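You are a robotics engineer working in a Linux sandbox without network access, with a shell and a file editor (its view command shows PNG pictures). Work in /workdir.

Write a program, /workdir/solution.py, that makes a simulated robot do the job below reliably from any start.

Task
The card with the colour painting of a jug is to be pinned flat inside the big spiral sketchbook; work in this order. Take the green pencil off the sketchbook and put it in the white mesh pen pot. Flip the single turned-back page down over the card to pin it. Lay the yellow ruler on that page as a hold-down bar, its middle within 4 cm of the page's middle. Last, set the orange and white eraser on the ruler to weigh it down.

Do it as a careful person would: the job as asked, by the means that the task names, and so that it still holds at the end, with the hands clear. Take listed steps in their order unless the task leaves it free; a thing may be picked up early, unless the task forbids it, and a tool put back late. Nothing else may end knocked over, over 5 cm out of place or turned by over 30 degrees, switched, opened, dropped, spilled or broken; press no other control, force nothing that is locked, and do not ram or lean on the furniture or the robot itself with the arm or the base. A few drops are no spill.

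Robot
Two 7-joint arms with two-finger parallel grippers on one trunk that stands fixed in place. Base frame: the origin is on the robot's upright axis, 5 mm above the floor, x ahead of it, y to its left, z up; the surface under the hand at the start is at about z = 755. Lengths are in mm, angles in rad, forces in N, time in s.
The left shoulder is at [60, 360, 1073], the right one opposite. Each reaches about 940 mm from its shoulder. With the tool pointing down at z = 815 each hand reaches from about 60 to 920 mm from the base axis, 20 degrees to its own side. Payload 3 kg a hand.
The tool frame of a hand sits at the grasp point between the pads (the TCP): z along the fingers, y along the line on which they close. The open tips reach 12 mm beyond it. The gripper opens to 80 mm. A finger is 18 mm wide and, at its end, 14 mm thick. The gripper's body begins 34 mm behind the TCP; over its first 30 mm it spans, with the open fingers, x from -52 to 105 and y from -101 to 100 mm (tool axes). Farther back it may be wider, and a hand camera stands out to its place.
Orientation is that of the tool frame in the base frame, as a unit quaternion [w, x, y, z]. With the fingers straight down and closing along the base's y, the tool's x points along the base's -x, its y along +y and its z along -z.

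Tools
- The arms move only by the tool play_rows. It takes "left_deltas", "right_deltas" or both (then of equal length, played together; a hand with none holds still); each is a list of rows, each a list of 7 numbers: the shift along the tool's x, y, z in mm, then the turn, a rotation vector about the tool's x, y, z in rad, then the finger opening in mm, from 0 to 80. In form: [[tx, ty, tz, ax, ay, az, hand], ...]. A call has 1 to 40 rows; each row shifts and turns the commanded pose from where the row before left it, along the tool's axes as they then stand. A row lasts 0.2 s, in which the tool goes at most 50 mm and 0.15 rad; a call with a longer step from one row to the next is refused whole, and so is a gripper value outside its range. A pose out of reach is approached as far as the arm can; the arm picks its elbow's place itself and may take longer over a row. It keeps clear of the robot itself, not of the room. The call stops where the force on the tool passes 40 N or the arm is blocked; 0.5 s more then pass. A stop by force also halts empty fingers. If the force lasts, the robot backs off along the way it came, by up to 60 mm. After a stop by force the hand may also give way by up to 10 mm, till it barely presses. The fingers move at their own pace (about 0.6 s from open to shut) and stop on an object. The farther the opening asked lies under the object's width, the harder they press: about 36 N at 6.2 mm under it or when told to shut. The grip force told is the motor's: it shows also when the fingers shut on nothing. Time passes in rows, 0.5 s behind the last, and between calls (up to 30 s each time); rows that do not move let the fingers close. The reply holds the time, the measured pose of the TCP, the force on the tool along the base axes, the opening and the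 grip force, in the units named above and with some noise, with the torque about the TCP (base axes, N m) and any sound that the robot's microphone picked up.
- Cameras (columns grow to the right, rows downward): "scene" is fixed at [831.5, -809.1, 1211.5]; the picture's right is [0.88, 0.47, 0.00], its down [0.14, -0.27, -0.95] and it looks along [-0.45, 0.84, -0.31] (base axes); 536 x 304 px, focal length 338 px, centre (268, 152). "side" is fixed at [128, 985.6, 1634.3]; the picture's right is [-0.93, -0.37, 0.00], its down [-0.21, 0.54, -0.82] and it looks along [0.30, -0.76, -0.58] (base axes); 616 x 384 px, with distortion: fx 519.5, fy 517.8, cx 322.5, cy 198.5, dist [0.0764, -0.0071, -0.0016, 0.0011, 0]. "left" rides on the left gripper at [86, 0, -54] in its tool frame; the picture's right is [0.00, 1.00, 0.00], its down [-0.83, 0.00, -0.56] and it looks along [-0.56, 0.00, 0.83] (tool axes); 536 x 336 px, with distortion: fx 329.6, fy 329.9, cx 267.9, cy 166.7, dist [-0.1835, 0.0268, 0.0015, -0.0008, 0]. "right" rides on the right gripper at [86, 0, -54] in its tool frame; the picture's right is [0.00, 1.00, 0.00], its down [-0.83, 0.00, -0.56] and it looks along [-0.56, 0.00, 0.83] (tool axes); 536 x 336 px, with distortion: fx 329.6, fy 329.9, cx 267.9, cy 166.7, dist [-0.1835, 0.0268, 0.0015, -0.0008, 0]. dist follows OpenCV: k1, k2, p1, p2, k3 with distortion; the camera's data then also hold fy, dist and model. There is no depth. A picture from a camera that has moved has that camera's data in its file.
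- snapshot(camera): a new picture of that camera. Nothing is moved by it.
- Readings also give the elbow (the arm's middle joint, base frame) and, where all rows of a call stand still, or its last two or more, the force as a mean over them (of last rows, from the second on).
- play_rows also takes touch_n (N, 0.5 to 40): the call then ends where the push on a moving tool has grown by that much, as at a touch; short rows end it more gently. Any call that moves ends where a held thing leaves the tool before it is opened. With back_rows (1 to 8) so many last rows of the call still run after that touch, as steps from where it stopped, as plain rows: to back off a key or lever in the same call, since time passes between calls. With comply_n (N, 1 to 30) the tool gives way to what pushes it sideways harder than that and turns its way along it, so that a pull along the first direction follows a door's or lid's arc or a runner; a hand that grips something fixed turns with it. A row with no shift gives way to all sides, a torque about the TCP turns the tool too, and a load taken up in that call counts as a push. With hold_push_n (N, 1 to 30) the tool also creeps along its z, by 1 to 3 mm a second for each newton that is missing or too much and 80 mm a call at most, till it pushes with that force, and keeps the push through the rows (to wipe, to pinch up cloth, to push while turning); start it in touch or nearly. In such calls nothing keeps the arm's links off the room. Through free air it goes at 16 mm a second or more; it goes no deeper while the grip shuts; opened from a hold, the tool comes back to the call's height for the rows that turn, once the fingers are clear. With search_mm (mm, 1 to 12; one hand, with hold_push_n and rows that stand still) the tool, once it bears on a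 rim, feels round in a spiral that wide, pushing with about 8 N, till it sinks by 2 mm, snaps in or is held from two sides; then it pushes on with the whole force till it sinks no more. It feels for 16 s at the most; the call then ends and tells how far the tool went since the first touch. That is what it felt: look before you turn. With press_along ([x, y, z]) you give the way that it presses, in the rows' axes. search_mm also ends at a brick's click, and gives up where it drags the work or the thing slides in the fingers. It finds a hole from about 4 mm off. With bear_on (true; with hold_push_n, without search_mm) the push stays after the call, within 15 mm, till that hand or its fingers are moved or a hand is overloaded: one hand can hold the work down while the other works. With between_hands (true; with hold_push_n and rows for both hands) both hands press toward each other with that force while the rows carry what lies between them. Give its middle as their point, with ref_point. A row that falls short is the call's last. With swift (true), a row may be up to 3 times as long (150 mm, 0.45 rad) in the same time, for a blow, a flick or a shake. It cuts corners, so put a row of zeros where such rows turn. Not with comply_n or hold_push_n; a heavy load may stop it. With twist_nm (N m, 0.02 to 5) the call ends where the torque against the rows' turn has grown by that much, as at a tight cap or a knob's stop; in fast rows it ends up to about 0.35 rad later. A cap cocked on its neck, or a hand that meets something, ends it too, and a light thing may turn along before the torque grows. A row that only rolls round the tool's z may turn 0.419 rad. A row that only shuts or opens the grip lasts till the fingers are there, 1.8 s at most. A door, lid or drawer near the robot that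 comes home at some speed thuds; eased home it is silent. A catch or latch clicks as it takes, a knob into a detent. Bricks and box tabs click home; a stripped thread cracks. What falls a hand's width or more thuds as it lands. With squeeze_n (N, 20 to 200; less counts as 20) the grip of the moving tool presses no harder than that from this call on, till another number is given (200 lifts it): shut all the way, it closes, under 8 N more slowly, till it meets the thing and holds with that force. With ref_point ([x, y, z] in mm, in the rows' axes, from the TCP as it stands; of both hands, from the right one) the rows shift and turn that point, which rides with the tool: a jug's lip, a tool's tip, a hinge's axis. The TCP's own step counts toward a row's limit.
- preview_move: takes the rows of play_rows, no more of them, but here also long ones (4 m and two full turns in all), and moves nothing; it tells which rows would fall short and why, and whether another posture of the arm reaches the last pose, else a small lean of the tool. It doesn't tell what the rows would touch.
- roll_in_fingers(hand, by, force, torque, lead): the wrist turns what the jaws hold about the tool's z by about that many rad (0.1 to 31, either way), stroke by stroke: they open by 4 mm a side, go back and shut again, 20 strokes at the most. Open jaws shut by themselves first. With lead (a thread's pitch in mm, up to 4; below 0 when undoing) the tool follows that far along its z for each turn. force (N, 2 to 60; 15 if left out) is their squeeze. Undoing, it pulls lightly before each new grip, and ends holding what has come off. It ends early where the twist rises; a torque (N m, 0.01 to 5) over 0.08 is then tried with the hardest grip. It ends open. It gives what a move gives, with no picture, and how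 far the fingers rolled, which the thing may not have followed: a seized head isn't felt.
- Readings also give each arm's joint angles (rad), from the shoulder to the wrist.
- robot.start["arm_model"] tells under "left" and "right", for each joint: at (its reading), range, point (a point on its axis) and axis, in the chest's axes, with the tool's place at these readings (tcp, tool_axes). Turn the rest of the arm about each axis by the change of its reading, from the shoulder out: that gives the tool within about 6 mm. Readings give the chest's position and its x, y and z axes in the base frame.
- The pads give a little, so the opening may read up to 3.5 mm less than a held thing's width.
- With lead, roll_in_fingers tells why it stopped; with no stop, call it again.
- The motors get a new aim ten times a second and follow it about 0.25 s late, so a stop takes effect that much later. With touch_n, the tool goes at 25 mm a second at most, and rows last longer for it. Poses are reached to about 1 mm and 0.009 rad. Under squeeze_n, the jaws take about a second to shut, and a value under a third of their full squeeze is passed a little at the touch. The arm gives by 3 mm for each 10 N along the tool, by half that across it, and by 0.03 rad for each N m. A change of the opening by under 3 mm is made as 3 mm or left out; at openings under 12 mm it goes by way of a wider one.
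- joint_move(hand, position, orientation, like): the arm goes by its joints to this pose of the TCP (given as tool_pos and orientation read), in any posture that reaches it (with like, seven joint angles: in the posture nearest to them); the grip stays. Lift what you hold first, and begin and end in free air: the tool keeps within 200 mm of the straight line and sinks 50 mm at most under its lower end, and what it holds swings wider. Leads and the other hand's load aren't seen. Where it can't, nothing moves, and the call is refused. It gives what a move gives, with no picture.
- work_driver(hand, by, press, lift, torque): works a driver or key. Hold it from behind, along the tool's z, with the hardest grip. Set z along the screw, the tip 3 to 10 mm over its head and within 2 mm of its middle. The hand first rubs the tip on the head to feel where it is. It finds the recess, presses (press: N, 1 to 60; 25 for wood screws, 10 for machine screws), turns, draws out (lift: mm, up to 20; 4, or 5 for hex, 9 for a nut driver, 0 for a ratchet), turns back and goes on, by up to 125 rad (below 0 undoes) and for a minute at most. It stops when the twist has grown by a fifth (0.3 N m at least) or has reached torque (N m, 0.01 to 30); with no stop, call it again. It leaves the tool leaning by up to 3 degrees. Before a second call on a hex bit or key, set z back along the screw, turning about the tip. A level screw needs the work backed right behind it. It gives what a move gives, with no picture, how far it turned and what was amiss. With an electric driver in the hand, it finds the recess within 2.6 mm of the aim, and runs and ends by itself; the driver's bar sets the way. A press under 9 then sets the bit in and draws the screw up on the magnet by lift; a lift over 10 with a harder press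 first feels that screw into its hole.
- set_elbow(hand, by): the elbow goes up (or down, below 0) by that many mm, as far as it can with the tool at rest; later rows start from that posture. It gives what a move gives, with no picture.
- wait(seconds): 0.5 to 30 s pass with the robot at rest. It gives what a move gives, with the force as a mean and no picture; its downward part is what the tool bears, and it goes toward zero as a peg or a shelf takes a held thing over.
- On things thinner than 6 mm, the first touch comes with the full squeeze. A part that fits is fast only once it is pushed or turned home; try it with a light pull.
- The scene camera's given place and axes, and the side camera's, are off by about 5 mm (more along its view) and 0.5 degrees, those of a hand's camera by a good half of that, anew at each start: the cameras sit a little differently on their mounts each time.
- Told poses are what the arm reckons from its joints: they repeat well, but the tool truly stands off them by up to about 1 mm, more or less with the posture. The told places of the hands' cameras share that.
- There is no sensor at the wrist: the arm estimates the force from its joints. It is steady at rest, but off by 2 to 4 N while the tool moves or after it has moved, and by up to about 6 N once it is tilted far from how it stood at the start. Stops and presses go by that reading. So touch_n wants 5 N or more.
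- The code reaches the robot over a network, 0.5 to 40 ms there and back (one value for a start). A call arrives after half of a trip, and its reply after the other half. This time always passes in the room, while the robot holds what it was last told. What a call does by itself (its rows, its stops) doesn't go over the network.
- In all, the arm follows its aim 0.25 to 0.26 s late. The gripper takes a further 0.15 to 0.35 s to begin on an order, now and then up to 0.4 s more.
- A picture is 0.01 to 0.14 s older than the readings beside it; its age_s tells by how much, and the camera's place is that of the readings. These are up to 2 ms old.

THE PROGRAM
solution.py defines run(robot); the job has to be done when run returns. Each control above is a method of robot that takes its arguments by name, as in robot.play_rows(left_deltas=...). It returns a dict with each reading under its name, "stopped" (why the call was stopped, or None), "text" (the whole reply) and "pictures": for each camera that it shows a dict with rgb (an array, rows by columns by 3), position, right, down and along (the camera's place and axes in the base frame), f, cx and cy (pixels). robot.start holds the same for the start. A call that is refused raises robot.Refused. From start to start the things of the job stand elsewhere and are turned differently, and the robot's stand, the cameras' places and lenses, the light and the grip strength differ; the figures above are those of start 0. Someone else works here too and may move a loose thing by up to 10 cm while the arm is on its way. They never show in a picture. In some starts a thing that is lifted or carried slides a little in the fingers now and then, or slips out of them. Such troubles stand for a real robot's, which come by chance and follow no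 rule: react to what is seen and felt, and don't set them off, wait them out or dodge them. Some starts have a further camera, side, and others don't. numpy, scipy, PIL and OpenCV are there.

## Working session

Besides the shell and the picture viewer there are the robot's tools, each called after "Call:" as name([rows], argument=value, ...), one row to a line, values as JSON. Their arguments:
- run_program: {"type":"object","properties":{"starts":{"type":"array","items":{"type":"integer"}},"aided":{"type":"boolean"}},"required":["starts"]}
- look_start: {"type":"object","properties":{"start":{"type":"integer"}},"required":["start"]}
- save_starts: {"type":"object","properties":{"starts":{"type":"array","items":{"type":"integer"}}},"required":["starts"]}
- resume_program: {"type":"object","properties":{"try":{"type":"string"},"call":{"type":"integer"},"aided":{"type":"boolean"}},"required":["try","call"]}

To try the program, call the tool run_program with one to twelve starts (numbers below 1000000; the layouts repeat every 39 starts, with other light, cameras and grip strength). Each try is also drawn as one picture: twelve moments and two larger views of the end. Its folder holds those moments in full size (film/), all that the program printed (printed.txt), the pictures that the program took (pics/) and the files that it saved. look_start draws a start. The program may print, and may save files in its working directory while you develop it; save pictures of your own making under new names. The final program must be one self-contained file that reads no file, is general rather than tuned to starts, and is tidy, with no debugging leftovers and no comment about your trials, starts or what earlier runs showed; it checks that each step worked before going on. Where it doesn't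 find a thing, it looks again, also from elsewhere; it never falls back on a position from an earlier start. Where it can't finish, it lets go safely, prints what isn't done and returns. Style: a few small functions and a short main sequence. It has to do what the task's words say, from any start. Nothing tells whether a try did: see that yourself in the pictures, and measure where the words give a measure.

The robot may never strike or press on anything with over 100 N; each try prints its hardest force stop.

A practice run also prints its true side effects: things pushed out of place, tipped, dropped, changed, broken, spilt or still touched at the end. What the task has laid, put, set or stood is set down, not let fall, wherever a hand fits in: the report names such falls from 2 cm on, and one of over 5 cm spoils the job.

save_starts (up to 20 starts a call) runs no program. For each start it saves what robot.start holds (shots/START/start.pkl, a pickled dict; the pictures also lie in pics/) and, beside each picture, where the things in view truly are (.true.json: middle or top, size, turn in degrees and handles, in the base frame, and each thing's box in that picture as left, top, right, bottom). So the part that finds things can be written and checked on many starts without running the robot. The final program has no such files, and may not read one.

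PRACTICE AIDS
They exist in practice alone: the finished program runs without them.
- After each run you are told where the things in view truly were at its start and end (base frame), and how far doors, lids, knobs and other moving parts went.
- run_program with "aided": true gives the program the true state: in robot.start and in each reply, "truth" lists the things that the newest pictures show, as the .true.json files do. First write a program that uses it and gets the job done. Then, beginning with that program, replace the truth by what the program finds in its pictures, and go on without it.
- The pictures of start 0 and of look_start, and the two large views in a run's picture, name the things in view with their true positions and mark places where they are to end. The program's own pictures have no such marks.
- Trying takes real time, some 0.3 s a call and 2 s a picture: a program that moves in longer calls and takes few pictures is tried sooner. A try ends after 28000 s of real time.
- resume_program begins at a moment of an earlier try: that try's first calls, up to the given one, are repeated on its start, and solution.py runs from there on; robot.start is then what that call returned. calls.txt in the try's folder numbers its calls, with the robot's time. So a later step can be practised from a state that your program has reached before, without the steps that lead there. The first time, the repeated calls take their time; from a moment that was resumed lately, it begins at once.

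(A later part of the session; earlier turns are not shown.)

```bash
cd /workdir && cat src/c_motion.py
```

```text
# ---------------------------------------------------------------- moving

class Arm:
    """One arm. Rows count from the commanded pose, aim; pose is the measured one."""

    def __init__(self, robot, side, outward):
        self.robot, self.side, self.outward = robot, side, outward
        self.shoulder = np.array([60, 360 * outward, TABLE_ABOUT])
        self.opening, self.mount_error = 80, np.zeros(3)
        self.trail = []                       # the way since the grasp, while something is held
        self.missed = []                      # poses that the arm has failed to reach
        self.read(robot.start)
        self.aim = self.pose

    def wrist_yaw(self, yaw):
        """The same direction, counted within the wrist's range."""
        return wrap(yaw + 45 * self.outward) - 45 * self.outward

    def read(self, reply):
        turn = Rotation.from_quat(np.roll(reply[self.side + "_orientation"], -1)).as_matrix()
        yaw, pitch, roll = Rotation.from_matrix(turn @ FINGERS_DOWN).as_euler("ZYX", degrees=True)
        self.pose = pose(reply[self.side + "_tool_pos"], self.wrist_yaw(yaw), -pitch, roll)
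        self.width = reply[self.side + "_grip_width"]

    def rows(self, path):
        rows = [[*in_tool(a, b[:3]), *Rotation.from_matrix(axes(a).T @ axes(b)).as_rotvec(),
                 self.opening] for a, b in zip(path, path[1:])]
        return {self.side + "_deltas": np.array(rows).tolist()}

    def reaches(self, way):
        if any(span(p - q) < 15 and abs(p[3] - q[3]) < 10 for p, q in product(way, self.missed)):
            return False
        rows = self.rows(steps([self.aim, *way], 150, 30))
        return "fall short" not in self.robot.preview_move(**rows)["text"]

    def play(self, way, step=40, **options):
        """Go along the way. Gives why the hand did not get through, or None."""
        path = steps([self.aim, *way], step, 7)
        for first in range(0, len(path) - 1, 40):
            part = path[first:first + 41]
            reply = self.robot.play_rows(**self.rows(part), **options)
            self.read(reply)
            if self.trail:
                self.trail += part[1:np.linalg.norm(part - self.pose, axis=1).argmin() + 1]
            short = np.linalg.norm((self.pose - part[-1])[:3]) > 6 or "out of reach" in reply["text"]
            if reply["stopped"] or short:
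                self.aim = self.pose
                return reply["stopped"] or "out of reach"
            self.aim = part[-1]
        return None

    def move(self, way, step=40):
        trouble = self.play(way, step)
        if trouble == "out of reach":
            self.missed.append(way[-1])
        if trouble:
            raise Failed(trouble)

    def route(self, goal):
        """Up, across and down to the goal."""
        return [at_height(p, max(p[2], TRAVEL_HEIGHT)) for p in (self.aim, goal)] + [goal]

    def travel(self, goal, opening=80):
        """Go over everything to above the goal, or as near to that as the arm gets."""
        up, across, _ = self.route(goal)
        if up[2] > self.aim[2] + 10:
            self.play([up])
        if np.abs(across - self.aim).max() > 1 or opening != self.opening:
            self.opening = opening
            self.play([across])

    def hover(self, goal, height, opening):
        self.travel(goal, opening)
        self.move(self.route(shifted(goal, height * UP))[1:])

    def park(self):
        self.travel(pose([340, 640 * self.outward, TRAVEL_HEIGHT + 160], 45 * self.outward))

    def view(self, with_fingers=False):
        self.read(self.robot.wait(seconds=0.5))
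        picture = self.robot.snapshot(camera=self.side)["pictures"][self.side]
        view = View(picture, picture["position"] + axes(self.pose) @ self.mount_error)
        profile = [(-1, 14), (16, 14), (-1, -14), (18, -6), (34, -34)]
        for side in () if with_fingers else (-1, 1):
            view.hide(in_room(self.pose, np.array([(x, side * (self.width / 2 + y), z)
                                                   for x in (-11, 11) for y, z in profile])))
        return view

    def look(self, viewpoint):
        self.travel(viewpoint)
        return self.view()

    def touch_down(self, goal, gap=0.3):
        """Feel down for the surface and end just clear of it. Gives its height over the goal."""
        if self.aim[2] > goal[2] + 20:
            self.play([shifted(goal, 15 * UP)], 4, touch_n=6)
        for _ in range(5):
            before = self.pose[2]
            stop = self.play([shifted(goal, -22 * UP)], 1.2, touch_n=6)
            if "force" not in (stop or ""):
                self.missed += [goal] * (stop == "out of reach")
                raise Failed(stop or "nothing was felt under the hand")
            if not goal[2] + 2 < self.pose[2] < before - 1:
                break
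        rest = at_height(goal, self.pose[2] + gap)
        self.move([shifted(rest, UP)])
        self.move([rest])
        return rest[2] - gap - goal[2]

    def grip(self, width):
        self.opening = 0
        self.move([self.aim])
        if not 0.75 * width - 2 < self.width < width + 3:
            raise Failed("the fingers did not close on the thing")
        self.trail = [self.aim]

    def release(self, room=22):
        self.opening, self.trail = min(self.width + room, 80), []
        self.play([self.aim])

    def let_go(self):
        """Put back what the hand still holds, then lift it clear."""
        if self.trail and self.width > 3:
            self.play(self.trail[::-1], 25)
        if not self.opening:
            self.release()
        self.travel(self.aim, self.opening)


class Desk:
    """The two arms and what they have found out so far."""

    def __init__(self, robot):
        self.robot = robot
        self.left, self.right = self.arms = Arm(robot, "left", 1), Arm(robot, "right", -1)
        self.book, self.table = None, TABLE_ABOUT
        self.seen, self.tall = {}, {}         # by name: the last sighting; points to keep clear of
        self.doubted = np.zeros(3)            # where a thing was last missed from close by
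        for arm in self.arms:
            self.keep_clear(arm.side, arm.shoulder, 120, 150)

    def keep_clear(self, name, foot, radius, height):
        self.tall[name] = np.vstack([foot + z * UP + ring(radius) for z in range(height, 0, -25)])

    def make_room(self, arm):
        (self.right if arm is self.left else self.left).park()

    def set_level(self, table):
        self.table = table
        self.book = self.book._replace(centre=at_height(self.book.centre, table))

    def crowding(self, way, boxes=HAND):
        """A cost that grows as boxes of the tool frame pass near to tall things on the way."""
        points = np.vstack(list(self.tall.values()))[:, None]
        middle, half = boxes.mean(axis=1), np.ptp(boxes, axis=1) / 2
        gaps = np.array([(np.abs(in_tool(p, points) - middle) - half).max(axis=-1).min()
                         for p in steps(way, 20, 7)])
        return np.sum(np.maximum(30 - gaps, 0) ** 3) / 100

    def search(self, arm, name, find, distance):
        """Look where the thing was last seen, then all over the table; measure it from close by."""
        self.make_room(arm)
        looks = [(self.seen[name].centre, distance)] if name in self.seen else []
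        looks += [(np.array([x, y * arm.outward, self.table]), 520) for x, y in LOOKOUTS]
        for yaw, (place, away) in product((0, -50 * arm.outward), looks):
            for _ in range(3):
                pitch = np.interp(span(place - arm.shoulder), [640, 850], [-16, 10])
                found = find(arm.look(viewing(place, away, yaw, pitch)), place, 1.2 * away - 190)
                if not found:
                    break
                if away == distance and span(found.centre - place) < 30:
                    self.seen[name] = found
                    return found
                place, away = found.centre, distance
        raise Failed(f"the {name} is nowhere to be seen")

    def locate(self, arm, thing):
        return self.search(arm, thing.name, lambda view, near, reach: find_bar(
            view, thing, ground(self.book, near), reach), max(320, thing.length + 120))

    def locate_vessel(self, arm, vessel):
        foot = self.search(arm, vessel.name, lambda view, near, reach: find_vessel(
            view, vessel, at_height(near, self.table), reach), 400).centre
        self.keep_clear(vessel.name, foot, vessel.radius, vessel.height)
        return foot

    def locate_book(self, arm):
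        self.book = self.search(arm, "sketchbook", find_book, 520)
        self.set_level(self.table)
        return self.book


def first_in_reach(arm, ways):
    for way in ways[:12]:
        if arm.reaches(way):
            return way
    raise Failed("no way is in reach")


def line_up(desk, arm, thing, bar, ahead=None):
    """Centre the hand on the thing. As glare may hide it, a second sighting at a place is believed."""
    shift = sidestep(arm.view(), thing, bar, ahead)
    if shift is not None:
        arm.move([shifted(arm.aim, shift)])
    elif span(bar.centre - desk.doubted) > 5:
        desk.doubted = bar.centre
        raise Failed(f"the {thing.name} is no longer where it was seen")


def strain(desk, arm, way):
    """A cost for passing near tall things, with the wrist turned far or close to the shoulder."""
    cramp = max(305 - span(in_room(way[0], -260 * UP) - arm.shoulder), 0)
    return desk.crowding(way) + 2 * cramp + abs(way[0][3] + 45 * arm.outward) / 30


def plan_grasp(desk, arm, bar, grip, yaw):
    spot = ground(desk.book, bar.centre + grip.offset * heading(yaw))
    hand = placing([9 * np.sign(grip.pitch), 0, TIP], spot, arm.wrist_yaw(yaw), grip.pitch)
    soles = in_room(hand, grid(1, 0.25) * [11, grip.opening / 2 + 17, 0] + TIP * UP)
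    uneven = np.ptp([ground(desk.book, sole)[2] for sole in soles]) > 1
    cost = strain(desk, arm, [hand]) + BLOCKED * uneven
    return Grasp(cost, hand, grip, in_tool(hand, at_height(bar.centre, spot[2])))


def grasps(desk, arm, thing, bar):
    """The grasps for which there is room, best first."""
    options = [(rank, plan_grasp(desk, arm, bar, grip, bar.yaw + grip.turn + flip))
               for (rank, grip), flip in product(enumerate(thing.grips), (0, 180))]
    options.sort(key=lambda option: 3 * option[0] + option[1].cost)
    return [grasp for _, grasp in options if grasp.cost < BLOCKED]


def take(desk, arm, thing, bar, grasp):
    """Go down round the thing till the fingers feel what it lies on, and shut them."""
    grip = grasp.grip
    arm.hover(grasp.pose, max(40, thing.length / 4 - grip.offset / 2), grip.opening)
    line_up(desk, arm, thing, bar, heading(grasp.pose[3] + grip.turn))
    felt = arm.touch_down(at_height(arm.aim, grasp.pose[2]), max(thing.height - GRIP_DEPTH, 0.3))
    arm.grip(grip.width)
    if abs(felt) < 8:
        desk.set_level(desk.table + felt)


def drag(desk, arm, top, by):
    """Draw a thing along with the shut fingertips pressed lightly on its top."""
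    ways = [[pose(point, arm.wrist_yaw(bearing(by) + turn)) for point in (top, top + by)]
            for turn in range(0, 360, 45)]
    ways = sorted((way for way in ways if desk.crowding(way[:1]) < BLOCKED),
                  key=lambda way: strain(desk, arm, way))
    *_, press, _ = first_in_reach(arm, [arm.route(start) + [end] for start, end in ways])
    arm.hover(press, 40, 0)
    arm.touch_down(press, -1)
    arm.play([shifted(arm.aim, by)], 3, hold_push_n=5)
    arm.aim = arm.pose


def pick_up(desk, arm, thing):
    """Find the thing and take it, or draw it into the open if the fingers have no room."""
    bar = desk.locate(arm, thing)
    options = grasps(desk, arm, thing, bar)
    for grasp in options:
        if arm.reaches(arm.route(grasp.pose)):
            take(desk, arm, thing, bar, grasp)
            return grasp
    if not options:
        level = ground(desk.book, bar.centre)[2]
        shifts = [by for by in (50 * heading(bar.yaw + turn) for turn in (90, -90, 0, 180))
                  if all(ground(desk.book, p)[2] <= level for p in bar.centre + np.linspace(0, by))]
        drag(desk, arm, bar.centre + thing.height * UP, max(
            shifts, key=lambda by: len(grasps(desk, arm, thing, bar._replace(centre=bar.centre + by)))))
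    raise Failed(f"the {thing.name} could not be taken where it lay")


def carry(desk, arm, thing, grasp, point, yaw):
    """Take the held thing to above the point, round tall things. Gives its pose to rest."""
    corner = np.abs(Rotation.from_euler("z", grasp.grip.turn, degrees=True).apply(
        [thing.length / 2, thing.width / 2, 0]))
    lift = thing.lift + span(grasp.centre) / 2
    boxes = np.vstack([HAND, [grasp.centre + [-corner - 40 * UP, corner + (lift - 30) * UP]]])
    level = desk.table + arm.aim[2] - in_room(arm.aim, grasp.centre)[2] + lift
    options = []
    for flip, higher in product((0, 180), (0, 130)):
        start = at_height(arm.aim, level + higher)
        goal = placing(grasp.centre, point, arm.wrist_yaw(yaw + grasp.grip.turn + flip), start[4])
        end = at_height(goal, start[2])
        for aside, lead in [(0 * UP, 0)] if higher else product(grid(210, 70), (-0.5, 0, 0.5)):
            way = [start, (start + end) / 2 + pose(aside, lead * (end - start)[3]), end]
            cost = desk.crowding(way, boxes) + len(steps(way, 10, 4)) + 15 * higher + abs(lead)
            options.append((cost, way + [goal]))
    way = first_in_reach(arm, [way for _, way in sorted(options, key=lambda option: option[0])])
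    arm.move(way[:1], 20)
    arm.move(way[1:-1], 30)
    return way[-1]


def transfer(desk, arm, thing, point, yaw):
    """Pick the thing up and set it down with its middle on the point."""
    rest = carry(desk, arm, thing, pick_up(desk, arm, thing), point, yaw)
    desk.seen[thing.name] = Bar(point, yaw, thing.length, thing.width)
    arm.touch_down(rest)
    arm.release()
```

```bash
cd /workdir && cat src/d_steps.py; cat tools/ev7.py; cat tools/build.sh; cat tools/dev.py
```

```text
# ---------------------------------------------------------------- the steps

def survey(desk):
    """Find the sketchbook, set both cameras right before its white page, and gauge its height."""
    book = desk.locate_book(desk.right)
    for arm in desk.arms[::-1]:
        desk.make_room(arm)
        for along in (40, 90, -10):
            behind_pads = CAMERA + 3.4 * ([9, 0, TIP] - CAMERA)
            arm.travel(placing(behind_pads, on_page(book, along, angle=book.angle), book.yaw, -20), 26)
            error = find_mount_error(arm.view(with_fingers=True), arm.pose, arm.opening)
            if error is not None:
                arm.mount_error += error
                break
    desk.locate_book(desk.left)
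    desk.set_level(desk.seen["sketchbook"].centre[2])


def book_found(desk):
    return desk.book is not None


def ways_into_pot(arm, tip, pot):
    """Ways that stand the held pencil up over the pot and lower its tip to the floor, leaning."""
    reach = pot - arm.shoulder
    easiest = bearing(reach) - np.interp(span(reach), [330, 380, 450, 750, 880], [100, 75, 50, 40, 20])
    ways = []
    for yaw in easiest + np.array([0, -15, 15, -30, 30, -45, 45]):
        over = placing(tip, pot + (POT.height + 30) * UP + 5 * heading(yaw), yaw, 50)
        inside = placing(tip, pot - 17 * heading(yaw), yaw, 50)
        ways.append([at_height((arm.aim + over) / 2, over[2]), over, inside])
    return ways


def check_from_side(desk):
    """Where the pot now stands, as the free right hand sees it. Gives that and the view."""
    place = at_height(desk.seen[POT.name].centre, desk.table)
    eye = np.clip(place + 450 * heading(-118), [340, -400, 0], [600, 40, 0]) + (desk.table + 340) * UP
    sight = place + POT.height * UP - eye
    pitch = np.degrees(np.arctan2(span(sight), -sight[2]) + np.arcsin(SIGHT[0]))
    view = desk.right.look(placing(CAMERA, eye, bearing(sight), pitch))
    pot = find_vessel(view, POT, place, 150)
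    if not pot:
        raise Failed("the pen pot is no longer where it was seen")
    if span(pot.centre - place) > 14:
        desk.seen[POT.name], place = pot, pot.centre
    return place, view


def take_pencil_by_end(desk, arm):
    """Draw the pencil's end out over the book's edge, where the fingers get right round it."""
    pencil, outward = desk.locate(arm, PENCIL), desk.book.yaw + 90
    if abs(wrap(pencil.yaw - outward, 180)) > 35 or ground(desk.book, pencil.centre)[2] == desk.table:
        transfer(desk, arm, PENCIL, on_page(desk.book, -95), outward)
        pencil = desk.locate(arm, PENCIL)
    grasp = plan_grasp(desk, arm, pencil, END_GRIP, outward + wrap(pencil.yaw - outward, 180))
    take(desk, arm, PENCIL, pencil, grasp)
    level = arm.aim[2] + 3
    ends = [pose(on_page(desk.book, along, PAGE_WIDTH + 25), outward, END_GRIP.pitch)
            for along in (-95, -135, 135)]
    ways = [[at_height(arm.aim, level), at_height(end, level), at_height(end, level - 3)] for end in ends]
    arm.move(first_in_reach(arm, sorted(ways, key=desk.crowding)), 12)
    arm.release(14)
    arm.touch_down(at_height(arm.aim, desk.table + 15), 3)
    arm.grip(PENCIL.width)


def pot_pencil(desk):
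    arm = desk.left
    if pencil_in_pot(desk):
        return
    take_pencil_by_end(desk, arm)
    pot = at_height(desk.seen[POT.name].centre, desk.table)
    direction = -heading(arm.aim[3]) @ axes(arm.aim)
    arm.move([shifted(arm.aim, 150 * UP)])
    for _ in range(5):
        *way, over, inside = first_in_reach(arm, ways_into_pot(arm, 142 * direction, pot))
        if np.abs(over - arm.aim).max() < 8:
            break
        arm.move([*way, over])
        pot, view = check_from_side(desk)
        direction = pencil_direction(view, arm.pose)
    else:
        raise Failed("the pencil does not stay over the pen pot")
    arm.move([0.25 * over + 0.75 * inside], 15)
    if span(check_from_side(desk)[0] - pot):
        raise Failed("the pen pot has moved")
    arm.play([inside], 3, touch_n=6)
    arm.release(34)
    arm.move([shifted(arm.aim, -50 * axes(arm.aim)[:, 2])])


def pencil_in_pot(desk):
    """Whether green shows through the pot's mouth. Also notes where the pencil sticks out."""
    mouth = desk.locate_vessel(desk.left, POT) + POT.height * UP
    y, x = np.subtract(np.nonzero(green(*desk.left.view().plan(mouth, 100, 1)) > 0.25), 100)
    if np.sum(np.hypot(x, y) < POT.radius - 4) < 80:
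        return False
    at_rim = np.abs(np.hypot(x, y) - POT.radius) < 6
    lean = heading(bearing([x[at_rim].sum(), y[at_rim].sum()]))
    desk.keep_clear(PENCIL.name, mouth + 52 * lean, 18, 46)
    return True


def fork(book, angle, along, opening):
    """The pose whose open fingers straddle the page's edge and bear it, rising or sinking."""
    edge = on_page(book, np.interp(angle, [40, 140], [along, -100]), PAGE_WIDTH, angle)
    bearer = np.interp(angle, [75, 105], [opening / 2, -opening / 2])
    depth = np.interp(angle, [3, 40, 110, 150], [13, 20, 20, 26])
    roll = np.interp(angle, [30, 90, 150], [-22, 0, 28])
    return placing([0, bearer, TIP - depth], edge, book.yaw, 0, roll)


def way_over_page(book, along, opening):
    """Above the page's edge, astride it, over with it, and out from under it."""
    arc = [fork(book, angle, along, opening) for angle in np.linspace(book.angle, 4, 13)]
    astride = shifted(arc[0], -16 * axes(arc[0])[:, 1])
    return [shifted(astride, -70 * axes(astride)[:, 2]), astride, *arc,
            shifted(arc[-1], 18 * axes(arc[-1])[:, 1])]


def turn_page(desk, opening=44):
    book = desk.locate_book(desk.right)
    if not book.angle:
        return
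    ways = [way_over_page(book, along, opening) for along in (-110, -135, -60, 0, 60, 110, 135)]
    for way, arm in product(sorted(ways, key=desk.crowding)[:4], desk.arms[::-1]):
        desk.make_room(arm)
        if arm.reaches(arm.route(way[0]) + way[1:]):
            arm.travel(way[0], opening)
            arm.move(arm.route(way[0])[1:] + way[1:-2], 20)
            arm.move(way[-2:-1], 6)
            arm.move(way[-1:], 1)
            return
    raise Failed("the page is out of reach")


def page_down(desk):
    """Whether the book looks shut and nothing painted shows on it."""
    book = desk.locate_book(desk.right)
    paper = desk.right.view().plan(on_page(book), 85, 1)[1]
    return not book.angle and np.percentile(paper / cv2.blur(paper + 1, (25, 25)), 0.5) > 0.75


def lay_ruler(desk):
    arm = desk.right
    desk.seen.setdefault(CUP.name, CUP._replace(centre=on_page(desk.book, out=-PAGE_WIDTH / 2)))
    desk.locate_vessel(arm, CUP)
    transfer(desk, arm, RULER, on_page(desk.book), desk.book.yaw)


def ruler_on_page(desk):
    book, ruler = desk.locate_book(desk.right), desk.locate(desk.right, RULER)
    return span(ruler.centre - on_page(book)) < 22 and abs(wrap(ruler.yaw - book.yaw, 180)) < 15


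def lay_flat(desk, arm, eraser):
    """Tip an eraser that stands on its edge over, so that its printed face is up again."""
    top = eraser.centre + ERASER.width * UP

    def ink(yaw):
        sleeve = orange(*arm.look(viewing(top, 340, arm.wrist_yaw(yaw), 5)).plan(top, 45, 1))
        return cv2.morphologyEx(sleeve.clip(0.2), cv2.MORPH_BLACKHAT, np.ones((7, 7))).clip(0.08).sum()

    drag(desk, arm, top, 24 * heading(max(eraser.yaw + 90, eraser.yaw - 90, key=ink)))


def set_eraser(desk):
    arm = desk.left
    ruler = desk.locate(arm, RULER)
    if span(ruler.centre - on_page(desk.book)) > 32:
        complete(desk, lay_ruler, ruler_on_page)
        raise Failed("the ruler had to be laid again")
    desk.locate_vessel(arm, POT)
    if desk.locate(arm, ERASER).width < 19:
        lay_flat(desk, arm, desk.seen[ERASER.name])
    grasp = pick_up(desk, arm, ERASER)
    rest = carry(desk, arm, ERASER, grasp, ruler.centre + RULER.height * UP, ruler.yaw)
    line_up(desk, arm, RULER, ruler)
    arm.touch_down(at_height(arm.aim, rest[2]))
    arm.release()
    desk.seen[ERASER.name] = ruler


def eraser_on_ruler(desk):
    eraser, ruler = desk.locate(desk.left, ERASER), desk.locate(desk.left, RULER)
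    along, across = ((eraser.centre - ruler.centre) @ heading(ruler.yaw + turn) for turn in (0, 90))
    return abs(along) < 60 and abs(across) < 7 and span(ruler.centre - on_page(desk.book)) < 32


# ---------------------------------------------------------------- the job

def complete(desk, action, check):
    """Repeat the action till it goes through and its check holds, letting go safely in between."""
    for _ in range(ATTEMPTS):
        try:
            action(desk)
            if check(desk):
                return True
            print(f"{action.__name__}: the result is not right yet")
        except (Failed, desk.robot.Refused) as reason:
            print(f"{action.__name__}: {reason}")
            for arm in desk.arms:
                arm.let_go()
    return False


def run(robot):
    desk = Desk(robot)
    todo = [("find the sketchbook", survey, book_found),
            ("put the pencil in the pen pot", pot_pencil, pencil_in_pot),
            ("turn the page down over the card", turn_page, page_down),
            ("lay the ruler on the page", lay_ruler, ruler_on_page),
            ("set the eraser on the ruler", set_eraser, eraser_on_ruler)]
    while todo and complete(desk, *todo[0][1:]):
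        todo.pop(0)
    for arm in desk.arms:
        arm.park()
    print("Not done: " + "; ".join(name for name, _, _ in todo) if todo else "Done.")
exec(open('/workdir/tools/ev5.py').read().split("\nif __name__")[0])
out=[]
for n in range(39):
    desk,d=mkdesk(n); del desk.tall['pencil']; arm=desk.left
    arm.touch_down=lambda g,gap=0,a=arm:(a.play([g]),0)[1]; arm.release=lambda *a:None
    take_pencil_by_end(desk,arm)
    e=arm.log[-1]; out.append((n,round((e[:3]-desk.book.centre)@heading(desk.book.yaw)),round(mingap(desk,arm.log[-6:]))))
print(out)
#!/bin/bash
cd /workdir; cat src/a_head.py src/b_vision.py src/c_motion.py src/d_steps.py > out/final.py
if [ "$1" = final ]; then cp out/final.py solution.py; else cat out/final.py tools/dev.py > solution.py; fi
python3 -c "import ast;ast.parse(open('/workdir/solution.py').read())"; wc -l out/final.py


# ================= development wrapper (not part of the final program)
import pickle, sys, time
np.set_printoptions(precision=1, suppress=True, linewidth=200)
_N = [0]
def _who():
    f = sys._getframe(2); out = []
    while f:
        n = f.f_code.co_name
        if n == 'search': out.append(f.f_locals['name'].split()[-1])
        elif n in ('survey','pot_pencil','pencil_in_pot','turn_page','page_down','lay_ruler','ruler_on_page','set_eraser','eraser_on_ruler','pick_up','check_from_side','drag','lay_flat','take_pencil_by_end','carry','let_go','touch_down','park'): out.append(n)
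        f = f.f_back
    return '.'.join(out[::-1])
class _Robot:
    def __init__(s, r): s.r = r; s.n = 0
    def __getattr__(s, k):
        a = getattr(s.r, k)
        if k in ('start', 'Refused'): return a
        def f(**kw):
            s.rep = a(**kw); s.n += 1
            if k == 'preview_move' and 'fall short' in s.rep['text']: print('  ! preview', _who(), s.rep['text'][:160].replace('\n', ' '))
            if s.rep.get('heard'): print('  ! heard', s.rep['heard'], _who(), s.rep.get('time_s'))
            return s.rep
        return f
_play = Arm.play
def play(s, way, step=40, **o):
    r = _play(s, way, step, **o); rep = s.robot.rep
    why = '' if not r else ('touch' if 'force on the tool changed' in r else '  ! ' + ' | '.join(l for l in rep['text'].split('\n') if 'reach' in l or 'stopped' in l)[:200])
    print(f"{s.robot.n} t{rep['time_s']} {s.side[0]} {_who()} aim", way[-1], 'err', s.pose - way[-1], 'F', rep[s.side + '_force'], 'w', s.width, 'q', np.array(rep[s.side + '_joint angles']), 'el', round(rep[s.side + '_elbow'][2]), why)
    return r
Arm.play = play
_view = Arm.view
def view(s, with_fingers=False):
    v = _view(s, with_fingers); name = f'snap{_N[0]:02d}_{s.side}_{_who()}'; _N[0] += 1
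    pickle.dump({'pic': dict(v.data), 'eye': v.eye, 'pose': s.pose, 'w': s.width}, open(name + '.pkl', 'wb')); print('  ', name)
    return v
Arm.view = view
def _log(name):
    f = globals()[name]
    def g(*a, **k):
        t = time.process_time(); r = f(*a, **k)
        print('     ', name, np.array([x for x in a if isinstance(x, np.ndarray) and x.shape == (3,)]).ravel(), '->', r, '%.1fs' % (time.process_time() - t)); return r
    globals()[name] = g
for _n in ('find_bar', 'fit_outline', 'find_mount_error', 'sidestep', 'pencil_direction'): _log(_n)
_run = run
def run(robot):
    try: _run(_Robot(robot))
    except Exception:
        import traceback; print('CRASH ' + traceback.format_exc().replace('\n', ' ')[-400:])
    finally: print('\n' * 3000)
```

```bash
cd /workdir && cat tools/log.py; cat tools/show.sh; cat tools/snaps.py; cat tools/ev5.py; grep -v '^$' runs/015_start3/printed.txt | cut -c1-200 | head -120
```

```text
import sys,re,itertools
for r in sys.argv[1:]:
    print('==',r); ev=[]
    for l in open(f'/workdir/runs/{r}/printed.txt'):
        l=l.rstrip()
        if l.startswith('   snap'):
            m=re.match(r'\s+snap(\d+)_\w+?_(.*)',l); ev.append(('s',m[2],m[1]))
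        elif '  ! ' in l or re.match('[a-zA-Z]',l):
            l=re.sub(r' F \[.*el \d+','',l); l=re.sub(r' +',' ',l).replace('out of reach, approached as far as the arm can','OOR').replace('; the commanded pose is now the measured one','')
            l=re.sub(r'(\d)\.\d?(?=[ \]])',r'\1',l); ev.append(('e',l[:190],0))
    seen={}; last=None; n=0
    for k,t,i in ev:
        if k=='s': last=i; n+=1; continue
        key=re.sub(r'[-\d. \[\]]+','',t); seen[key]=seen.get(key,0)+1
        if seen[key]<=2: print(f' [{last}]',t)
    print('  looks:',' '.join(f"{k.split('.')[0][:9]}.{k.split('.')[-1][:6]}@{g[0][2]}x{len(g)}" for k,g in ((k,list(g)) for k,g in itertools.groupby([e for e in ev if e[0]=='s'],lambda e:e[1])) if len(g)>3)[:200],'total',n,'repeats',[(k[:30],v) for k,v in seen.items() if v>2])
#!/bin/bash
# run from-pattern count
grep -v '^$' /workdir/runs/$1/printed.txt | grep -m1 -A${3:-20} -- "$2" | sed -e 's/ q \[.*el [0-9]*//' -e 's/  */ /g' -e 's/np.float[0-9]*//g' -e 's/\([0-9]\.[0-9][0-9]\)[0-9]*/\1/g' -e 's/array//g' | cut -c1-${4:-190}
import sys,cv2,numpy as np,os,pickle,glob
cols=int(sys.argv[1]); sc=float(sys.argv[2]); t=[]
for f in sys.argv[3:]:
    im=pickle.load(open(f,'rb'))['pic']['rgb'][:,:,::-1].copy(); k=min(536/im.shape[1],336/im.shape[0])*sc
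    im=cv2.resize(im,None,fx=k,fy=k,interpolation=cv2.INTER_CUBIC if k>1 else cv2.INTER_AREA)
    o=np.zeros((int(336*sc)+1,int(536*sc)+1,3),np.uint8); o[:im.shape[0],:im.shape[1]]=im
    cv2.putText(o,f.split('start')[-1][:-4].replace('/snap',' '),(3,13),0,0.45,(0,255,0)); t.append(o)
while len(t)%cols: t.append(t[0]*0)
cv2.imwrite('out/m.png',np.vstack([np.hstack(t[i:i+cols]) for i in range(0,len(t),cols)]))
exec(open('/workdir/tools/ev4.py').read().split("if __name__")[0])
sys.path.insert(0,'/workdir/tools'); from common import truth,start
class Rob:
    def __init__(s,n): s.start=start(n)
def mingap(desk,way,boxes=HAND):
    points = np.vstack(list(desk.tall.values()))[:, None]
    middle, half = boxes.mean(axis=1), np.ptp(boxes, axis=1) / 2
    return min((np.abs(in_tool(p, points) - middle) - half).max(axis=-1).min() for p in steps(way, 10, 4))
def mkdesk(n):
    T=truth(n); d={'truth':T}; desk=Desk(Rob(n)); b=tb(d); desk.book=Book(b[:3],*b[3:]); desk.table=b[2]
    pot=at_height(np.array(T['pen pot']['centre']),b[2]); desk.keep_clear('pot',pot,40,98)
    cup=at_height(on_page(desk.book,104,-164),b[2]); desk.cup=cup
    h=ways_into_pot(desk.left,np.array([128,0,56.]),pot)[0][1][3]; desk.keep_clear('pencil',pot+98*UP+52*heading(h),18,46)
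    for a in desk.arms:
        a.log=[]
        def play(way,step=40,a=a,**k): a.aim=a.pose=way[-1]; a.log+=list(way)
        a.play=play; a.reaches=lambda w:True; a.view=lambda:None; a.grip=lambda w:None
        a.touch_down=lambda g,gap=0,a=a:a.play([g])
    desk.locate=lambda arm,th:tbar(d,th)
    return desk,d
sidestep=lambda *a:np.zeros(3)
if __name__=='__main__':
  for n in range(39):
    try: desk,d=mkdesk(n)
    except KeyError as e: print(n,'no',e); continue
    al=(-110, -135, -60, 0, 60, 110, 135); W=[way_over_page(desk.book,a,44) for a in al]; o=sorted(range(7),key=lambda i:desk.crowding(W[i]))
    print(n,'page',[(al[i],round(mingap(desk,W[i]))) for i in o[:2]],end=' ')
    desk.keep_clear('cup',desk.cup,35,75)
    for arm,th in((desk.right,RULER),(desk.left,ERASER)):
        if th.name not in d['truth']: continue
        held=pick_up(desk,arm,th); G=arm.aim; arm.log=[G]; t=time.time(); goal=carry(desk,arm,th,held,on_page(desk.book),desk.book.yaw)
        c=np.array([th.length/2,th.width/2,20]) if held.yaw==0 else np.array([th.width/2,th.length/2,20])
        print('|',th.name[0],'off',round(held.centre[0]),'op',arm.opening,'yaw',round(G[3]),round(goal[3]),'gap',round(mingap(desk,[G])),round(mingap(desk,arm.log+[goal],np.vstack([HAND,[held.centre-20*UP+[-c,c]]]))),'h',round(arm.log[1][2]-G[2]),'len',round(sum(span(a-b) for a,b in zip(arm.log,arm.log[1:]))/span(goal-G),1),end=' ')
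    print('%.1fs'%(time.time()-t))
1 t248.3 l survey.sketchbook.park aim [ 340.  640. 1145.   45.    0.    0.] err [ 1.2  0.3 -0.1 -0.1  0.1  0.2] F [0.2, -1.2, -2.0] w 79.9 q [-0.2 -0.6 -0.5  2.4 -0.3  1.3  0.2] el 1378 
2 t250.7 r survey.sketchbook aim [ 352.  -380.  1183.9    0.   -16.     0. ] err [ 0.6  0.4 -0.1  0.1  0.1 -0.3] F [1.4, 1.2, 0.2] w 79.7 q [ 0.6 -0.8 -0.5  2.3 -0.3  1.8  0.3] el 1351 
   snap00_right_survey.sketchbook
      fit_outline [] -> (array([ 240.5, -708.4,  755.2,   14.8,  169.5]), np.float32(0.3416462)) 0.7s
      fit_outline [] -> (array([ 725. , -434.6,  774. ,  -25.8,    0. ]), np.float32(0.3210918)) 0.2s
5 t255.9 r survey.sketchbook aim [ 412.     0.  1183.9    0.   -16.     0. ] err [ 0.8 -0.8  0.3 -0.1  0.  -0.1] F [2.0, -0.6, -0.8] w 79.7 q [ 0.9 -0.1 -0.2  1.8  0.2  1.6  0.7] el 1393 
   snap01_right_survey.sketchbook
      fit_outline [] -> (array([584.9,  11.6, 766.3,   2.4, 160.8]), np.float32(0.48512825)) 0.7s
      fit_outline [] -> (array([585.8,  13.1, 764.4,   2.7,   0. ]), np.float32(0.9015895)) 0.2s
8 t259.0 r survey.sketchbook aim [ 523.4   13.1 1192.7    0.   -15.4    0. ] err [ 0.7 -2.1  0.3 -0.   0.  -0.1] F [2.8, -0.9, 0.4] w 79.7 q [ 0.8  0.3 -0.2  1.4  0.2  1.7  0.6] el 1355 
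   snap02_right_survey.sketchbook
      fit_outline [] -> (array([587. ,  14.1, 763.8,   2.6, 163.5]), np.float32(0.549248)) 0.6s
      fit_outline [] -> (array([587.1,  14.2, 763.7,   2.6,   0. ]), np.float32(0.9992756)) 0.2s
11 t263.6 r survey aim [515.  126.  988.3   2.6 -20.    0. ] err [ 0.7  0.1 -0.6  0.1 -0.  -0.1] F [0.3, 1.1, 1.1] w 25.9 q [ 0.9  0.6 -0.2  1.4  0.3  1.5  0.6] el 1283 
   snap03_right_survey
      fit_outline [] -> (array([520.5, 122.8, 990.4]), np.float32(0.99843246)) 0.0s
      find_mount_error [] -> [3.5 3.4 4. ] 0.0s
14 t270.2 r survey.park aim [ 340. -640. 1145.  -45.    0.    0.] err [ 1.5  1.2 -0.2 -0.2  0.3 -0. ] F [0.6, 0.6, -0.4] w 79.9 q [ 0.2 -0.8 -0.8  2.4 -0.5  1.4  0.5] el 1341 
15 t273.9 l survey aim [515.  126.  988.3   2.6 -20.    0. ] err [-1.1 -1.2 -1.  -0.4 -0.2  0. ] F [-0.7, 0.5, -0.3] w 26.4 q [0.3 0.2 0.1 2.  0.1 1.3 0.4] el 1371 
   snap04_left_survey
      fit_outline [] -> (array([513.2, 124.6, 992.4]), np.float32(0.99499136)) 0.0s
      find_mount_error [] -> [-2.5  0.9  4.3] 0.0s
18 t276.9 l survey.sketchbook aim [ 529.    14.2 1192.6    0.   -16.     0. ] err [-1.7 -1.3 -0.  -0.4  0.1 -0. ] F [-0.6, -0.6, 0.0] w 79.9 q [0.4 0.2 0.2 1.4 0.1 1.7 0.6] el 1361 
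   snap05_left_survey.sketchbook
      fit_outline [] -> (array([584.2,  13.2, 760.1,   3.2, 175. ]), np.float32(0.60759205)) 0.8s
      fit_outline [] -> (array([584.6,  13.8, 759.3,   3.2,   0. ]), np.float32(0.9965654)) 0.2s
21 t281.7 l pot_pencil.pencil_in_pot.pot aim [ 352.   380.  1188.2    0.   -16.     0. ] err [-0.3  0.2 -0.6 -0.4  0.1 -0.2] F [-2.1, -1.4, 0.6] w 79.9 q [ 0.2 -0.7 -0.2  2.3 -0.1  1.7  0.1] el 1371 
   snap06_left_pot_pencil.pencil_in_pot.pot
      fit_outline [] -> (array([691. , 378.1, 759.3]), np.float32(0.72212213)) 0.4s
24 t285.5 l pot_pencil.pencil_in_pot.pot aim [ 662.   378.1 1071.8    0.   -16.     0. ] err [ 0.1 -0.6  0.6 -0.4  0.  -0. ] F [-1.9, -0.1, -1.2] w 79.9 q [ 0.2  0.4 -0.2  1.6  0.1  1.5 -0.1] el 1341 
   snap07_left_pot_pencil.pencil_in_pot.pot
      fit_outline [] -> (array([694.2, 376.1, 759.3]), np.float32(0.88235503)) 0.1s
   snap08_left_pot_pencil.pencil_in_pot
29 t288.5 l pencil_in_pot.pot aim [ 665.2  376.1 1071.8    0.   -16.     0. ] err [ 0.5 -1.2  0.5 -0.3  0.1  0.1] F [-1.3, 1.1, -0.4] w 79.9 q [ 0.2  0.4 -0.2  1.5  0.1  1.5 -0.1] el 1340 
   snap09_left_pencil_in_pot.pot
      fit_outline [] -> (array([694.1, 376.4, 759.3]), np.float32(0.8086643)) 0.1s
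   snap10_left_pencil_in_pot
34 t293.5 l turn_page.sketchbook.park aim [ 340.  640. 1145.   45.    0.    0.] err [ 1.2  0.2  0.4 -0.3 -0.1 -0.2] F [-0.8, 0.9, -0.8] w 79.9 q [-0.2 -0.6 -0.5  2.4 -0.3  1.3  0.2] el 1376 
35 t298.4 r turn_page.sketchbook aim [ 522.7   13.8 1187.7    0.   -15.5    0. ] err [ 1.  -0.7 -0.6  0.1  0.1  0.1] F [0.0, -0.7, -0.1] w 79.9 q [ 0.8  0.3 -0.2  1.4  0.2  1.7  0.6] el 1355 
   snap11_right_turn_page.sketchbook
      fit_outline [] -> (array([582.7,  17.2, 761.2,   2.7, 174.8]), np.float32(0.61977476)) 0.6s
      fit_outline [] -> (array([582.5,  17.4, 761.1,   2.6,   0. ]), np.float32(0.99927753)) 0.2s
38 t301.8 r page_down.sketchbook aim [ 520.2   17.4 1189.4    0.   -15.4    0. ] err [ 1.1  0.4 -0.8  0.1  0.   0.1] F [0.6, 0.1, 0.5] w 79.9 q [ 0.8  0.3 -0.2  1.4  0.2  1.7  0.6] el 1355 
   snap12_right_page_down.sketchbook
      fit_outline [] -> (array([582.7,  17.9, 760.8,   2.7, 171.2]), np.float32(0.64867985)) 0.6s
      fit_outline [] -> (array([582.6,  17.8, 761.1,   2.7,   0. ]), np.float32(0.9991932)) 0.3s
   snap13_right_page_down
43 t306.1 r lay_ruler.cup aim [ 559.2  -97.1 1084.8    0.   -16.     0. ] err [-0.2  0.2 -0.3  0.2  0.1 -0.2] F [1.3, 0.7, 0.1] w 79.9 q [ 0.7  0.2 -0.3  1.7  0.2  1.5  0.4] el 1367 
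   snap14_right_lay_ruler.cup
      fit_outline [] -> (array([ 695.9, -142.4,  759.3]), np.float32(0.77110195)) 0.2s
46 t308.5 r lay_ruler.cup aim [ 645.3 -142.4 1069.1    0.   -12.     0. ] err [ 1.4 -0.2 -0.2 -0.1  0.1  0.1] F [0.5, 1.0, -0.9] w 79.9 q [ 0.6  0.4 -0.4  1.5  0.2  1.4  0.2] el 1336 
   snap15_right_lay_ruler.cup
      fit_outline [] -> (array([ 696.6, -142.3,  759.3]), np.float32(0.82409734)) 0.2s
49 t313.1 r lay_ruler.pick_up.ruler aim [ 352.  -380.  1188.2    0.   -16.     0. ] err [ 2.1  0.9 -0.4 -0.1  0.3 -0.1] F [1.3, -0.2, 0.1] w 79.9 q [ 0.5 -0.7 -0.4  2.3 -0.2  1.8  0.2] el 1362 
   snap16_right_lay_ruler.pick_up.ruler
      find_bar [ 410.  -380.   759.3] -> None 0.1s
52 t316.9 r lay_ruler.pick_up.ruler aim [ 412.     0.  1188.2    0.   -16.     0. ] err [ 2.2  1.7 -0.9 -0.2  0.1 -0.3] F [3.6, -0.2, 0.2] w 79.9 q [ 0.8 -0.  -0.   1.8  0.2  1.6  0.7] el 1392 
   snap17_right_lay_ruler.pick_up.ruler
      find_bar [470.    0.  759.3] -> Bar(centre=array([581.1, 136.6, 759.3]), yaw=np.float64(2.302166223526001), length=np.float64(320.710432434082), width=np.float64(35.54997386932372)) 0.1s
55 t320.6 r lay_ruler.pick_up.ruler aim [ 485.9  136.6 1091.5    0.    -6.1    0. ] err [ 1.6 -0.3 -0.8 -0.2 -0.1 -0. ] F [1.3, 1.8, -0.2] w 79.9 q [0.8 0.4 0.  1.5 0.1 1.3 0.8] el 1338 
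   snap18_right_lay_ruler.pick_up.ruler
      find_bar [581.1 136.6 772.3] -> Bar(centre=array([567.5, 132.7, 772.3]), yaw=np.float64(2.235276222229004), length=np.float64(297.95333058675135), width=np.float64(36.560089436848955)) 0.1s
59 t323.4 r lay_ruler.pick_up aim [567.5 132.7 985.    2.2   0.    0. ] err [ 1.9 -1.3 -0.9 -0.1 -0.3 -0.2] F [2.7, -0.4, -0.8] w 55.9 q [ 0.8  0.6 -0.1  1.5  0.   1.1  0.7] el 1293 
60 t324.9 r lay_ruler.pick_up aim [567.5 132.7 862.3   2.2   0.    0. ] err [ 1.6 -1.1 -0.4 -0.1 -0.2 -0.1] F [0.7, -0.2, 1.6] w 55.9 q [ 0.8  0.7 -0.   1.5  0.   0.9  0.7] el 1252 
   snap19_right_lay_ruler.pick_up
      sidestep [1. 0. 0.] -> None 0.1s
lay_ruler: the ruler is no longer where it was seen
63 t327.4 r let_go aim [567.5 132.7 985.    2.2   0.    0. ] err [ 1.5 -1.  -0.7 -0.1 -0.  -0.1] F [1.1, -0.5, -1.2] w 55.9 q [ 0.8  0.6 -0.   1.5  0.   1.1  0.7] el 1294 
64 t329.5 r lay_ruler.cup aim [ 645.6 -142.3 1069.     0.   -11.9    0. ] err [ 1.2 -0.2 -0.1  0.2 -0.1  0.1] F [1.3, 1.4, -0.2] w 79.9 q [ 0.4  0.4 -0.1  1.5  0.1  1.4  0.3] el 1338 
   snap20_right_lay_ruler.cup
      fit_outline [] -> (array([ 696.2, -142.2,  759.3]), np.float32(0.8354397)) 0.1s
67 t333.1 r lay_ruler.pick_up.ruler aim [ 481.3  132.7 1106.9    0.    -7.7    0. ] err [ 2.2 -0.1  0.3 -0.2  0.1 -0.2] F [1.2, 0.2, -0.6] w 79.9 q [0.8 0.4 0.  1.5 0.1 1.4 0.8] el 1340 
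   snap21_right_lay_ruler.pick_up.ruler
      find_bar [567.5 132.7 772.3] -> Bar(centre=array([570. , 132.9, 772.3]), yaw=np.float64(2.2311742305755615), length=np.float64(302.9217736409505), width=np.float64(35.28688967895508)) 0.1s
71 t335.8 r lay_ruler.pick_up aim [570.  132.9 985.    2.2   0.    0. ] err [ 1.6 -0.3  0.2 -0.1 -0.  -0.1] F [0.2, 0.8, -0.4] w 55.9 q [ 0.8  0.6 -0.   1.5  0.   1.1  0.7] el 1292 
72 t337.3 r lay_ruler.pick_up aim [570.  132.9 862.3   2.2   0.    0. ] err [ 1.1 -0.6 -0.2 -0.1  0.1 -0. ] F [2.8, 0.8, 1.9] w 55.9 q [ 0.8  0.7 -0.   1.5  0.   0.9  0.7] el 1251 
   snap22_right_lay_ruler.pick_up
      sidestep [1. 0. 0.] -> None 0.1s
75 t342.2 r lay_ruler.pick_up.touch_down aim [570.  132.9 799.3   2.2   0.    0. ] err [ 1.3 -0.5 -0.  -0.1  0.1 -0.1] F [0.6, 0.8, -0.7] w 55.9 q [ 0.8  0.8 -0.   1.5  0.   0.8  0.7] el 1219 
76 t345.8 r lay_ruler.pick_up.touch_down aim [570.  132.9 762.3   2.2   0.    0. ] err [ 1.4 -0.6 23.9 -0.1  0.1 -0. ] F [2.4, 0.8, -1.0] w 55.9 q [ 0.8  0.9 -0.   1.5  0.   0.8  0.7] el 1212 touch
77 t346.5 r lay_ruler.pick_up.touch_down aim [570.  132.9 787.5   2.2   0.    0. ] err [ 0.2 -0.3 -0.3 -0.1  0.1 -0.1] F [1.6, 0.8, -1.7] w 55.9 q [ 0.8  0.9 -0.   1.5  0.   0.8  0.7] el 1213 
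78 t347.2 r lay_ruler.pick_up.touch_down aim [570.  132.9 786.5   2.2   0.    0. ] err [ 0.  -0.2 -0.5 -0.1  0.1 -0.1] F [2.3, -0.4, -0.8] w 55.9 q [ 0.8  0.9 -0.   1.5  0.   0.8  0.7] el 1212 
79 t348.9 r lay_ruler.pick_up aim [570.  132.9 786.5   2.2   0.    0. ] err [ 0.  -0.3 -0.3 -0.1  0.1 -0.1] F [2.3, -0.5, -0.5] w 32.6 q [ 0.8  0.9 -0.   1.5  0.   0.8  0.7] el 1213 
81 t351.1 r lay_ruler.carry aim [570.  132.9 831.2   2.2   0.    0. ] err [-0.2 -0.3 -1.1 -0.1 -0.  -0.1] F [0.2, 0.1, -2.3] w 32.6 q [ 0.8  0.8 -0.   1.5  0.   0.8  0.7] el 1237 
82 t352.0 r lay_ruler.carry aim [577.1 132.6 831.2   2.7   0.    0. ] err [ 0.2 -0.  -0.6  0.   0.1 -0.1] F [2.5, -0.4, -1.5] w 32.6 q [ 0.8  0.8 -0.   1.5  0.   0.8  0.7] el 1232 
83 t354.1 r lay_ruler.touch_down aim [577.1 132.6 799.3   2.7   0.    0. ] err [ 0.6 -0.3 -1.   0.   0.1 -0.1] F [1.2, -0.1, -0.7] w 32.6 q [ 0.8  0.9 -0.   1.5  0.   0.8  0.7] el 1215 
84 t357.6 r lay_ruler.touch_down aim [577.1 132.6 762.3   2.7   0.    0. ] err [ 0.6  0.4 23.8  0.   0.1 -0.1] F [1.4, 0.1, 0.2] w 32.6 q [ 0.8  0.9 -0.   1.5  0.   0.8  0.7] el 1207 touch
85 t358.3 r lay_ruler.touch_down aim [577.1 132.6 787.4   2.7   0.    0. ] err [-0.7 -0.1 -0.2  0.   0.1 -0.1] F [1.8, -0.3, -1.3] w 32.6 q [ 0.8  0.9 -0.   1.5  0.   0.8  0.7] el 1209 
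86 t359.1 r lay_ruler.touch_down aim [577.1 132.6 786.4   2.7   0.    0. ] err [-0.5 -0.1  0.1  0.   0.1 -0.1] F [1.0, -0.7, -0.6] w 32.6 q [ 0.8  0.9 -0.   1.5  0.   0.8  0.7] el 1209 
87 t360.2 r lay_ruler aim [577.1 132.6 786.4   2.7   0.    0. ] err [-0.5 -0.2  0.   0.  -0.3  0.2] F [0.5, 0.1, 0.1] w 54.7 q [ 0.8  0.9 -0.   1.5  0.   0.8  0.7] el 1208 
88 t361.8 r ruler_on_page.sketchbook aim [577.1 132.6 985.    2.7   0.    0. ] err [ 0.8 -1.2 -0.2  0.  -0.3  0.1] F [3.0, 1.0, 0.7] w 54.7 q [0.8 0.6 0.  1.4 0.  1.1 0.7] el 1288 
89 t363.7 r ruler_on_page.sketchbook aim [ 520.1   17.8 1189.4    0.   -15.4    0. ] err [ 1.5 -1.1 -0.2 -0.2 -0.   0.1] F [0.4, 1.8, -0.6] w 79.7 q [0.6 0.3 0.  1.4 0.2 1.7 0.6] el 1356 
   snap23_right_ruler_on_page.sketchbook
      fit_outline [] -> (array([583.1,  17.5, 760.9,   2.9, 174.6]), np.float32(0.62937963)) 0.8s
      fit_outline [] -> (array([582.9,  17.7, 760.5,   2.8,   0. ]), np.float32(0.99921227)) 0.2s
92 t367.1 r ruler_on_page.ruler aim [ 486.   132.6 1105.6    0.    -6.8    0. ] err [ 0.8 -1.3  1.  -0.  -0.2 -0.2] F [1.6, -0.8, -1.1] w 79.7 q [0.8 0.4 0.1 1.5 0.1 1.4 0.8] el 1340 
   snap24_right_ruler_on_page.ruler
      find_bar [577.1 132.6 774.2] -> Bar(centre=array([577.7, 134.1, 774.2]), yaw=np.float64(2.642545223236084), length=np.float64(304.6969990641276), width=np.float64(36.362297454833985)) 0.1s
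95 t373.6 r set_eraser.ruler.park aim [ 340. -640. 1145.  -45.    0.    0.] err [ 1.6  0.   0.7  0.1 -0.3 -0.2] F [0.6, 0.8, 0.3] w 79.7 q [ 0.1 -0.7 -0.7  2.4 -0.4  1.4  0.4] el 1356 
96 t376.9 l set_eraser.ruler aim [ 541.   134.1 1117.7    0.   -16.     0. ] err [-1.3 -0.7  1.1 -0.4  0.1 -0. ] F [-1.0, 0.7, -0.6] w 79.9 q [0.3 0.1 0.1 1.8 0.1 1.5 0.4] el 1382 
   snap25_left_set_eraser.ruler
      find_bar [577.7 134.1 774.2] -> Bar(centre=array([582.6, 131.4, 774.2]), yaw=np.float64(3.2519452571868896), length=np.float64(309.6724073893229), width=np.float64(33.07881316884359)) 0.1s
99 t380.0 l set_eraser.pot aim [ 665.1  376.4 1071.8    0.   -16.     0. ] err [-0.6 -1.   1.5 -0.3  0.1 -0.3] F [-1.0, -0.7, 0.0] w 79.9 q [ 0.1  0.4 -0.1  1.5  0.   1.5 -0.1] el 1341 
   snap26_left_set_eraser.pot
      fit_outline [] -> (array([693.7, 376.1, 761.2]), np.float32(0.8133127)) 0.1s
102 t384.3 l set_eraser.eraser aim [ 352.   380.  1190.1    0.   -16.     0. ] err [ 0.2  0.1  0.6 -0.3  0.3 -0.2] F [-1.0, -0.2, -1.2] w 79.9 q [ 0.1 -0.7 -0.1  2.3 -0.1  1.7  0. ] el 1373 
   snap27_left_set_eraser.eraser
      find_bar [410.  380.  761.2] -> Bar(centre=array([579.6, 268.8, 761.2]), yaw=np.float64(162.6459732055664), length=np.float64(38.91892280578613), width=np.float64(18.958359146118163)) 0.1s
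105 t387.6 l set_eraser.eraser aim [569.9 268.8 996.1   0.  -16.    0. ] err [-1.1 -1.7  1.5 -0.2 -0.3 -0. ] F [-0.2, -0.2, -1.6] w 79.9 q [ 0.2  0.1 -0.   2.   0.1  1.2  0.1] el 1373 
   snap28_left_set_eraser.eraser
      find_bar [579.6 268.8 761.2] -> Bar(centre=array([573.7, 270. , 761.2]), yaw=np.float64(160.70995330810547), length=np.float64(45.1258659362793), width=np.float64(17.838920974731444)) 0.1s
108 t393.8 l set_eraser.lay_flat aim [ 608.2  368.8 1015.4 -109.3    5.     0. ] err [ 0.1 -1.5  0.7 -0.3  0.2 -0.2] F [-1.4, 1.2, 0.4] w 79.9 q [ 0.   0.1 -0.1  2.1  0.1  1.  -2. ] el 1381 
   snap29_left_set_eraser.lay_flat
111 t400.7 l set_eraser.lay_flat aim [ 539.1  171.3 1015.4   70.7    5.     0. ] err [-2.1 -1.   0.5 -0.1 -0.   0.1] F [-1.3, 0.5, -1.0] w 79.9 q [ 0.2 -0.   0.2  2.3 -0.1  0.9  1.7] el 1392 
   snap30_left_set_eraser.lay_flat
115 t404.1 l set_eraser.lay_flat.drag aim [573.7 270.  985.   25.7   0.    0. ] err [-1.  -0.6  1.1 -0.4 -0.2 -0.2] F [-0.8, -0.3, -0.8] w 0.0 q [0.1 0.  0.1 2.3 0.  0.8 0.6] el 1387 
116 t405.9 l set_eraser.lay_flat.drag aim [573.7 270.  823.2  25.7   0.    0. ] err [-1.4 -1.3  0.9 -0.4 -0.2 -0.2] F [-2.1, 0.2, -0.9] w 0.0 q [ 0.1  0.4  0.1  2.3 -0.1  0.5  0.7] el 1339 
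117 t407.8 l set_eraser.lay_flat.drag.touch_down aim [573.7 270.  798.2  25.7   0.    0. ] err [-1.6 -2.3  1.3 -0.3 -0.2 -0.2] F [-2.1, 1.8, -0.1] w 0.0 q [ 0.1  0.4  0.1  2.3 -0.1  0.4  0.7] el 1327 
118 t409.8 l set_eraser.lay_flat.drag.touch_down aim [573.7 270.  761.2  25.7   0.    0. ] err [-1.4 -1.6 33.6 -0.4 -0.2 -0.2] F [-2.1, 0.3, -0.3] w 0.0 q [ 0.1  0.4  0.1  2.3 -0.1  0.4  0.7] el 1324 
119 t411.0 l set_eraser.lay_flat.drag.touch_down aim [573.7 270.  761.2  25.7   0.    0. ] err [-1.2 -1.5 33.6 -0.3 -0.2 -0.2] F [-1.9, 0.5, -0.5] w 0.0 q [ 0.1  0.4  0.1  2.3 -0.1  0.4  0.7] el 1324 
```

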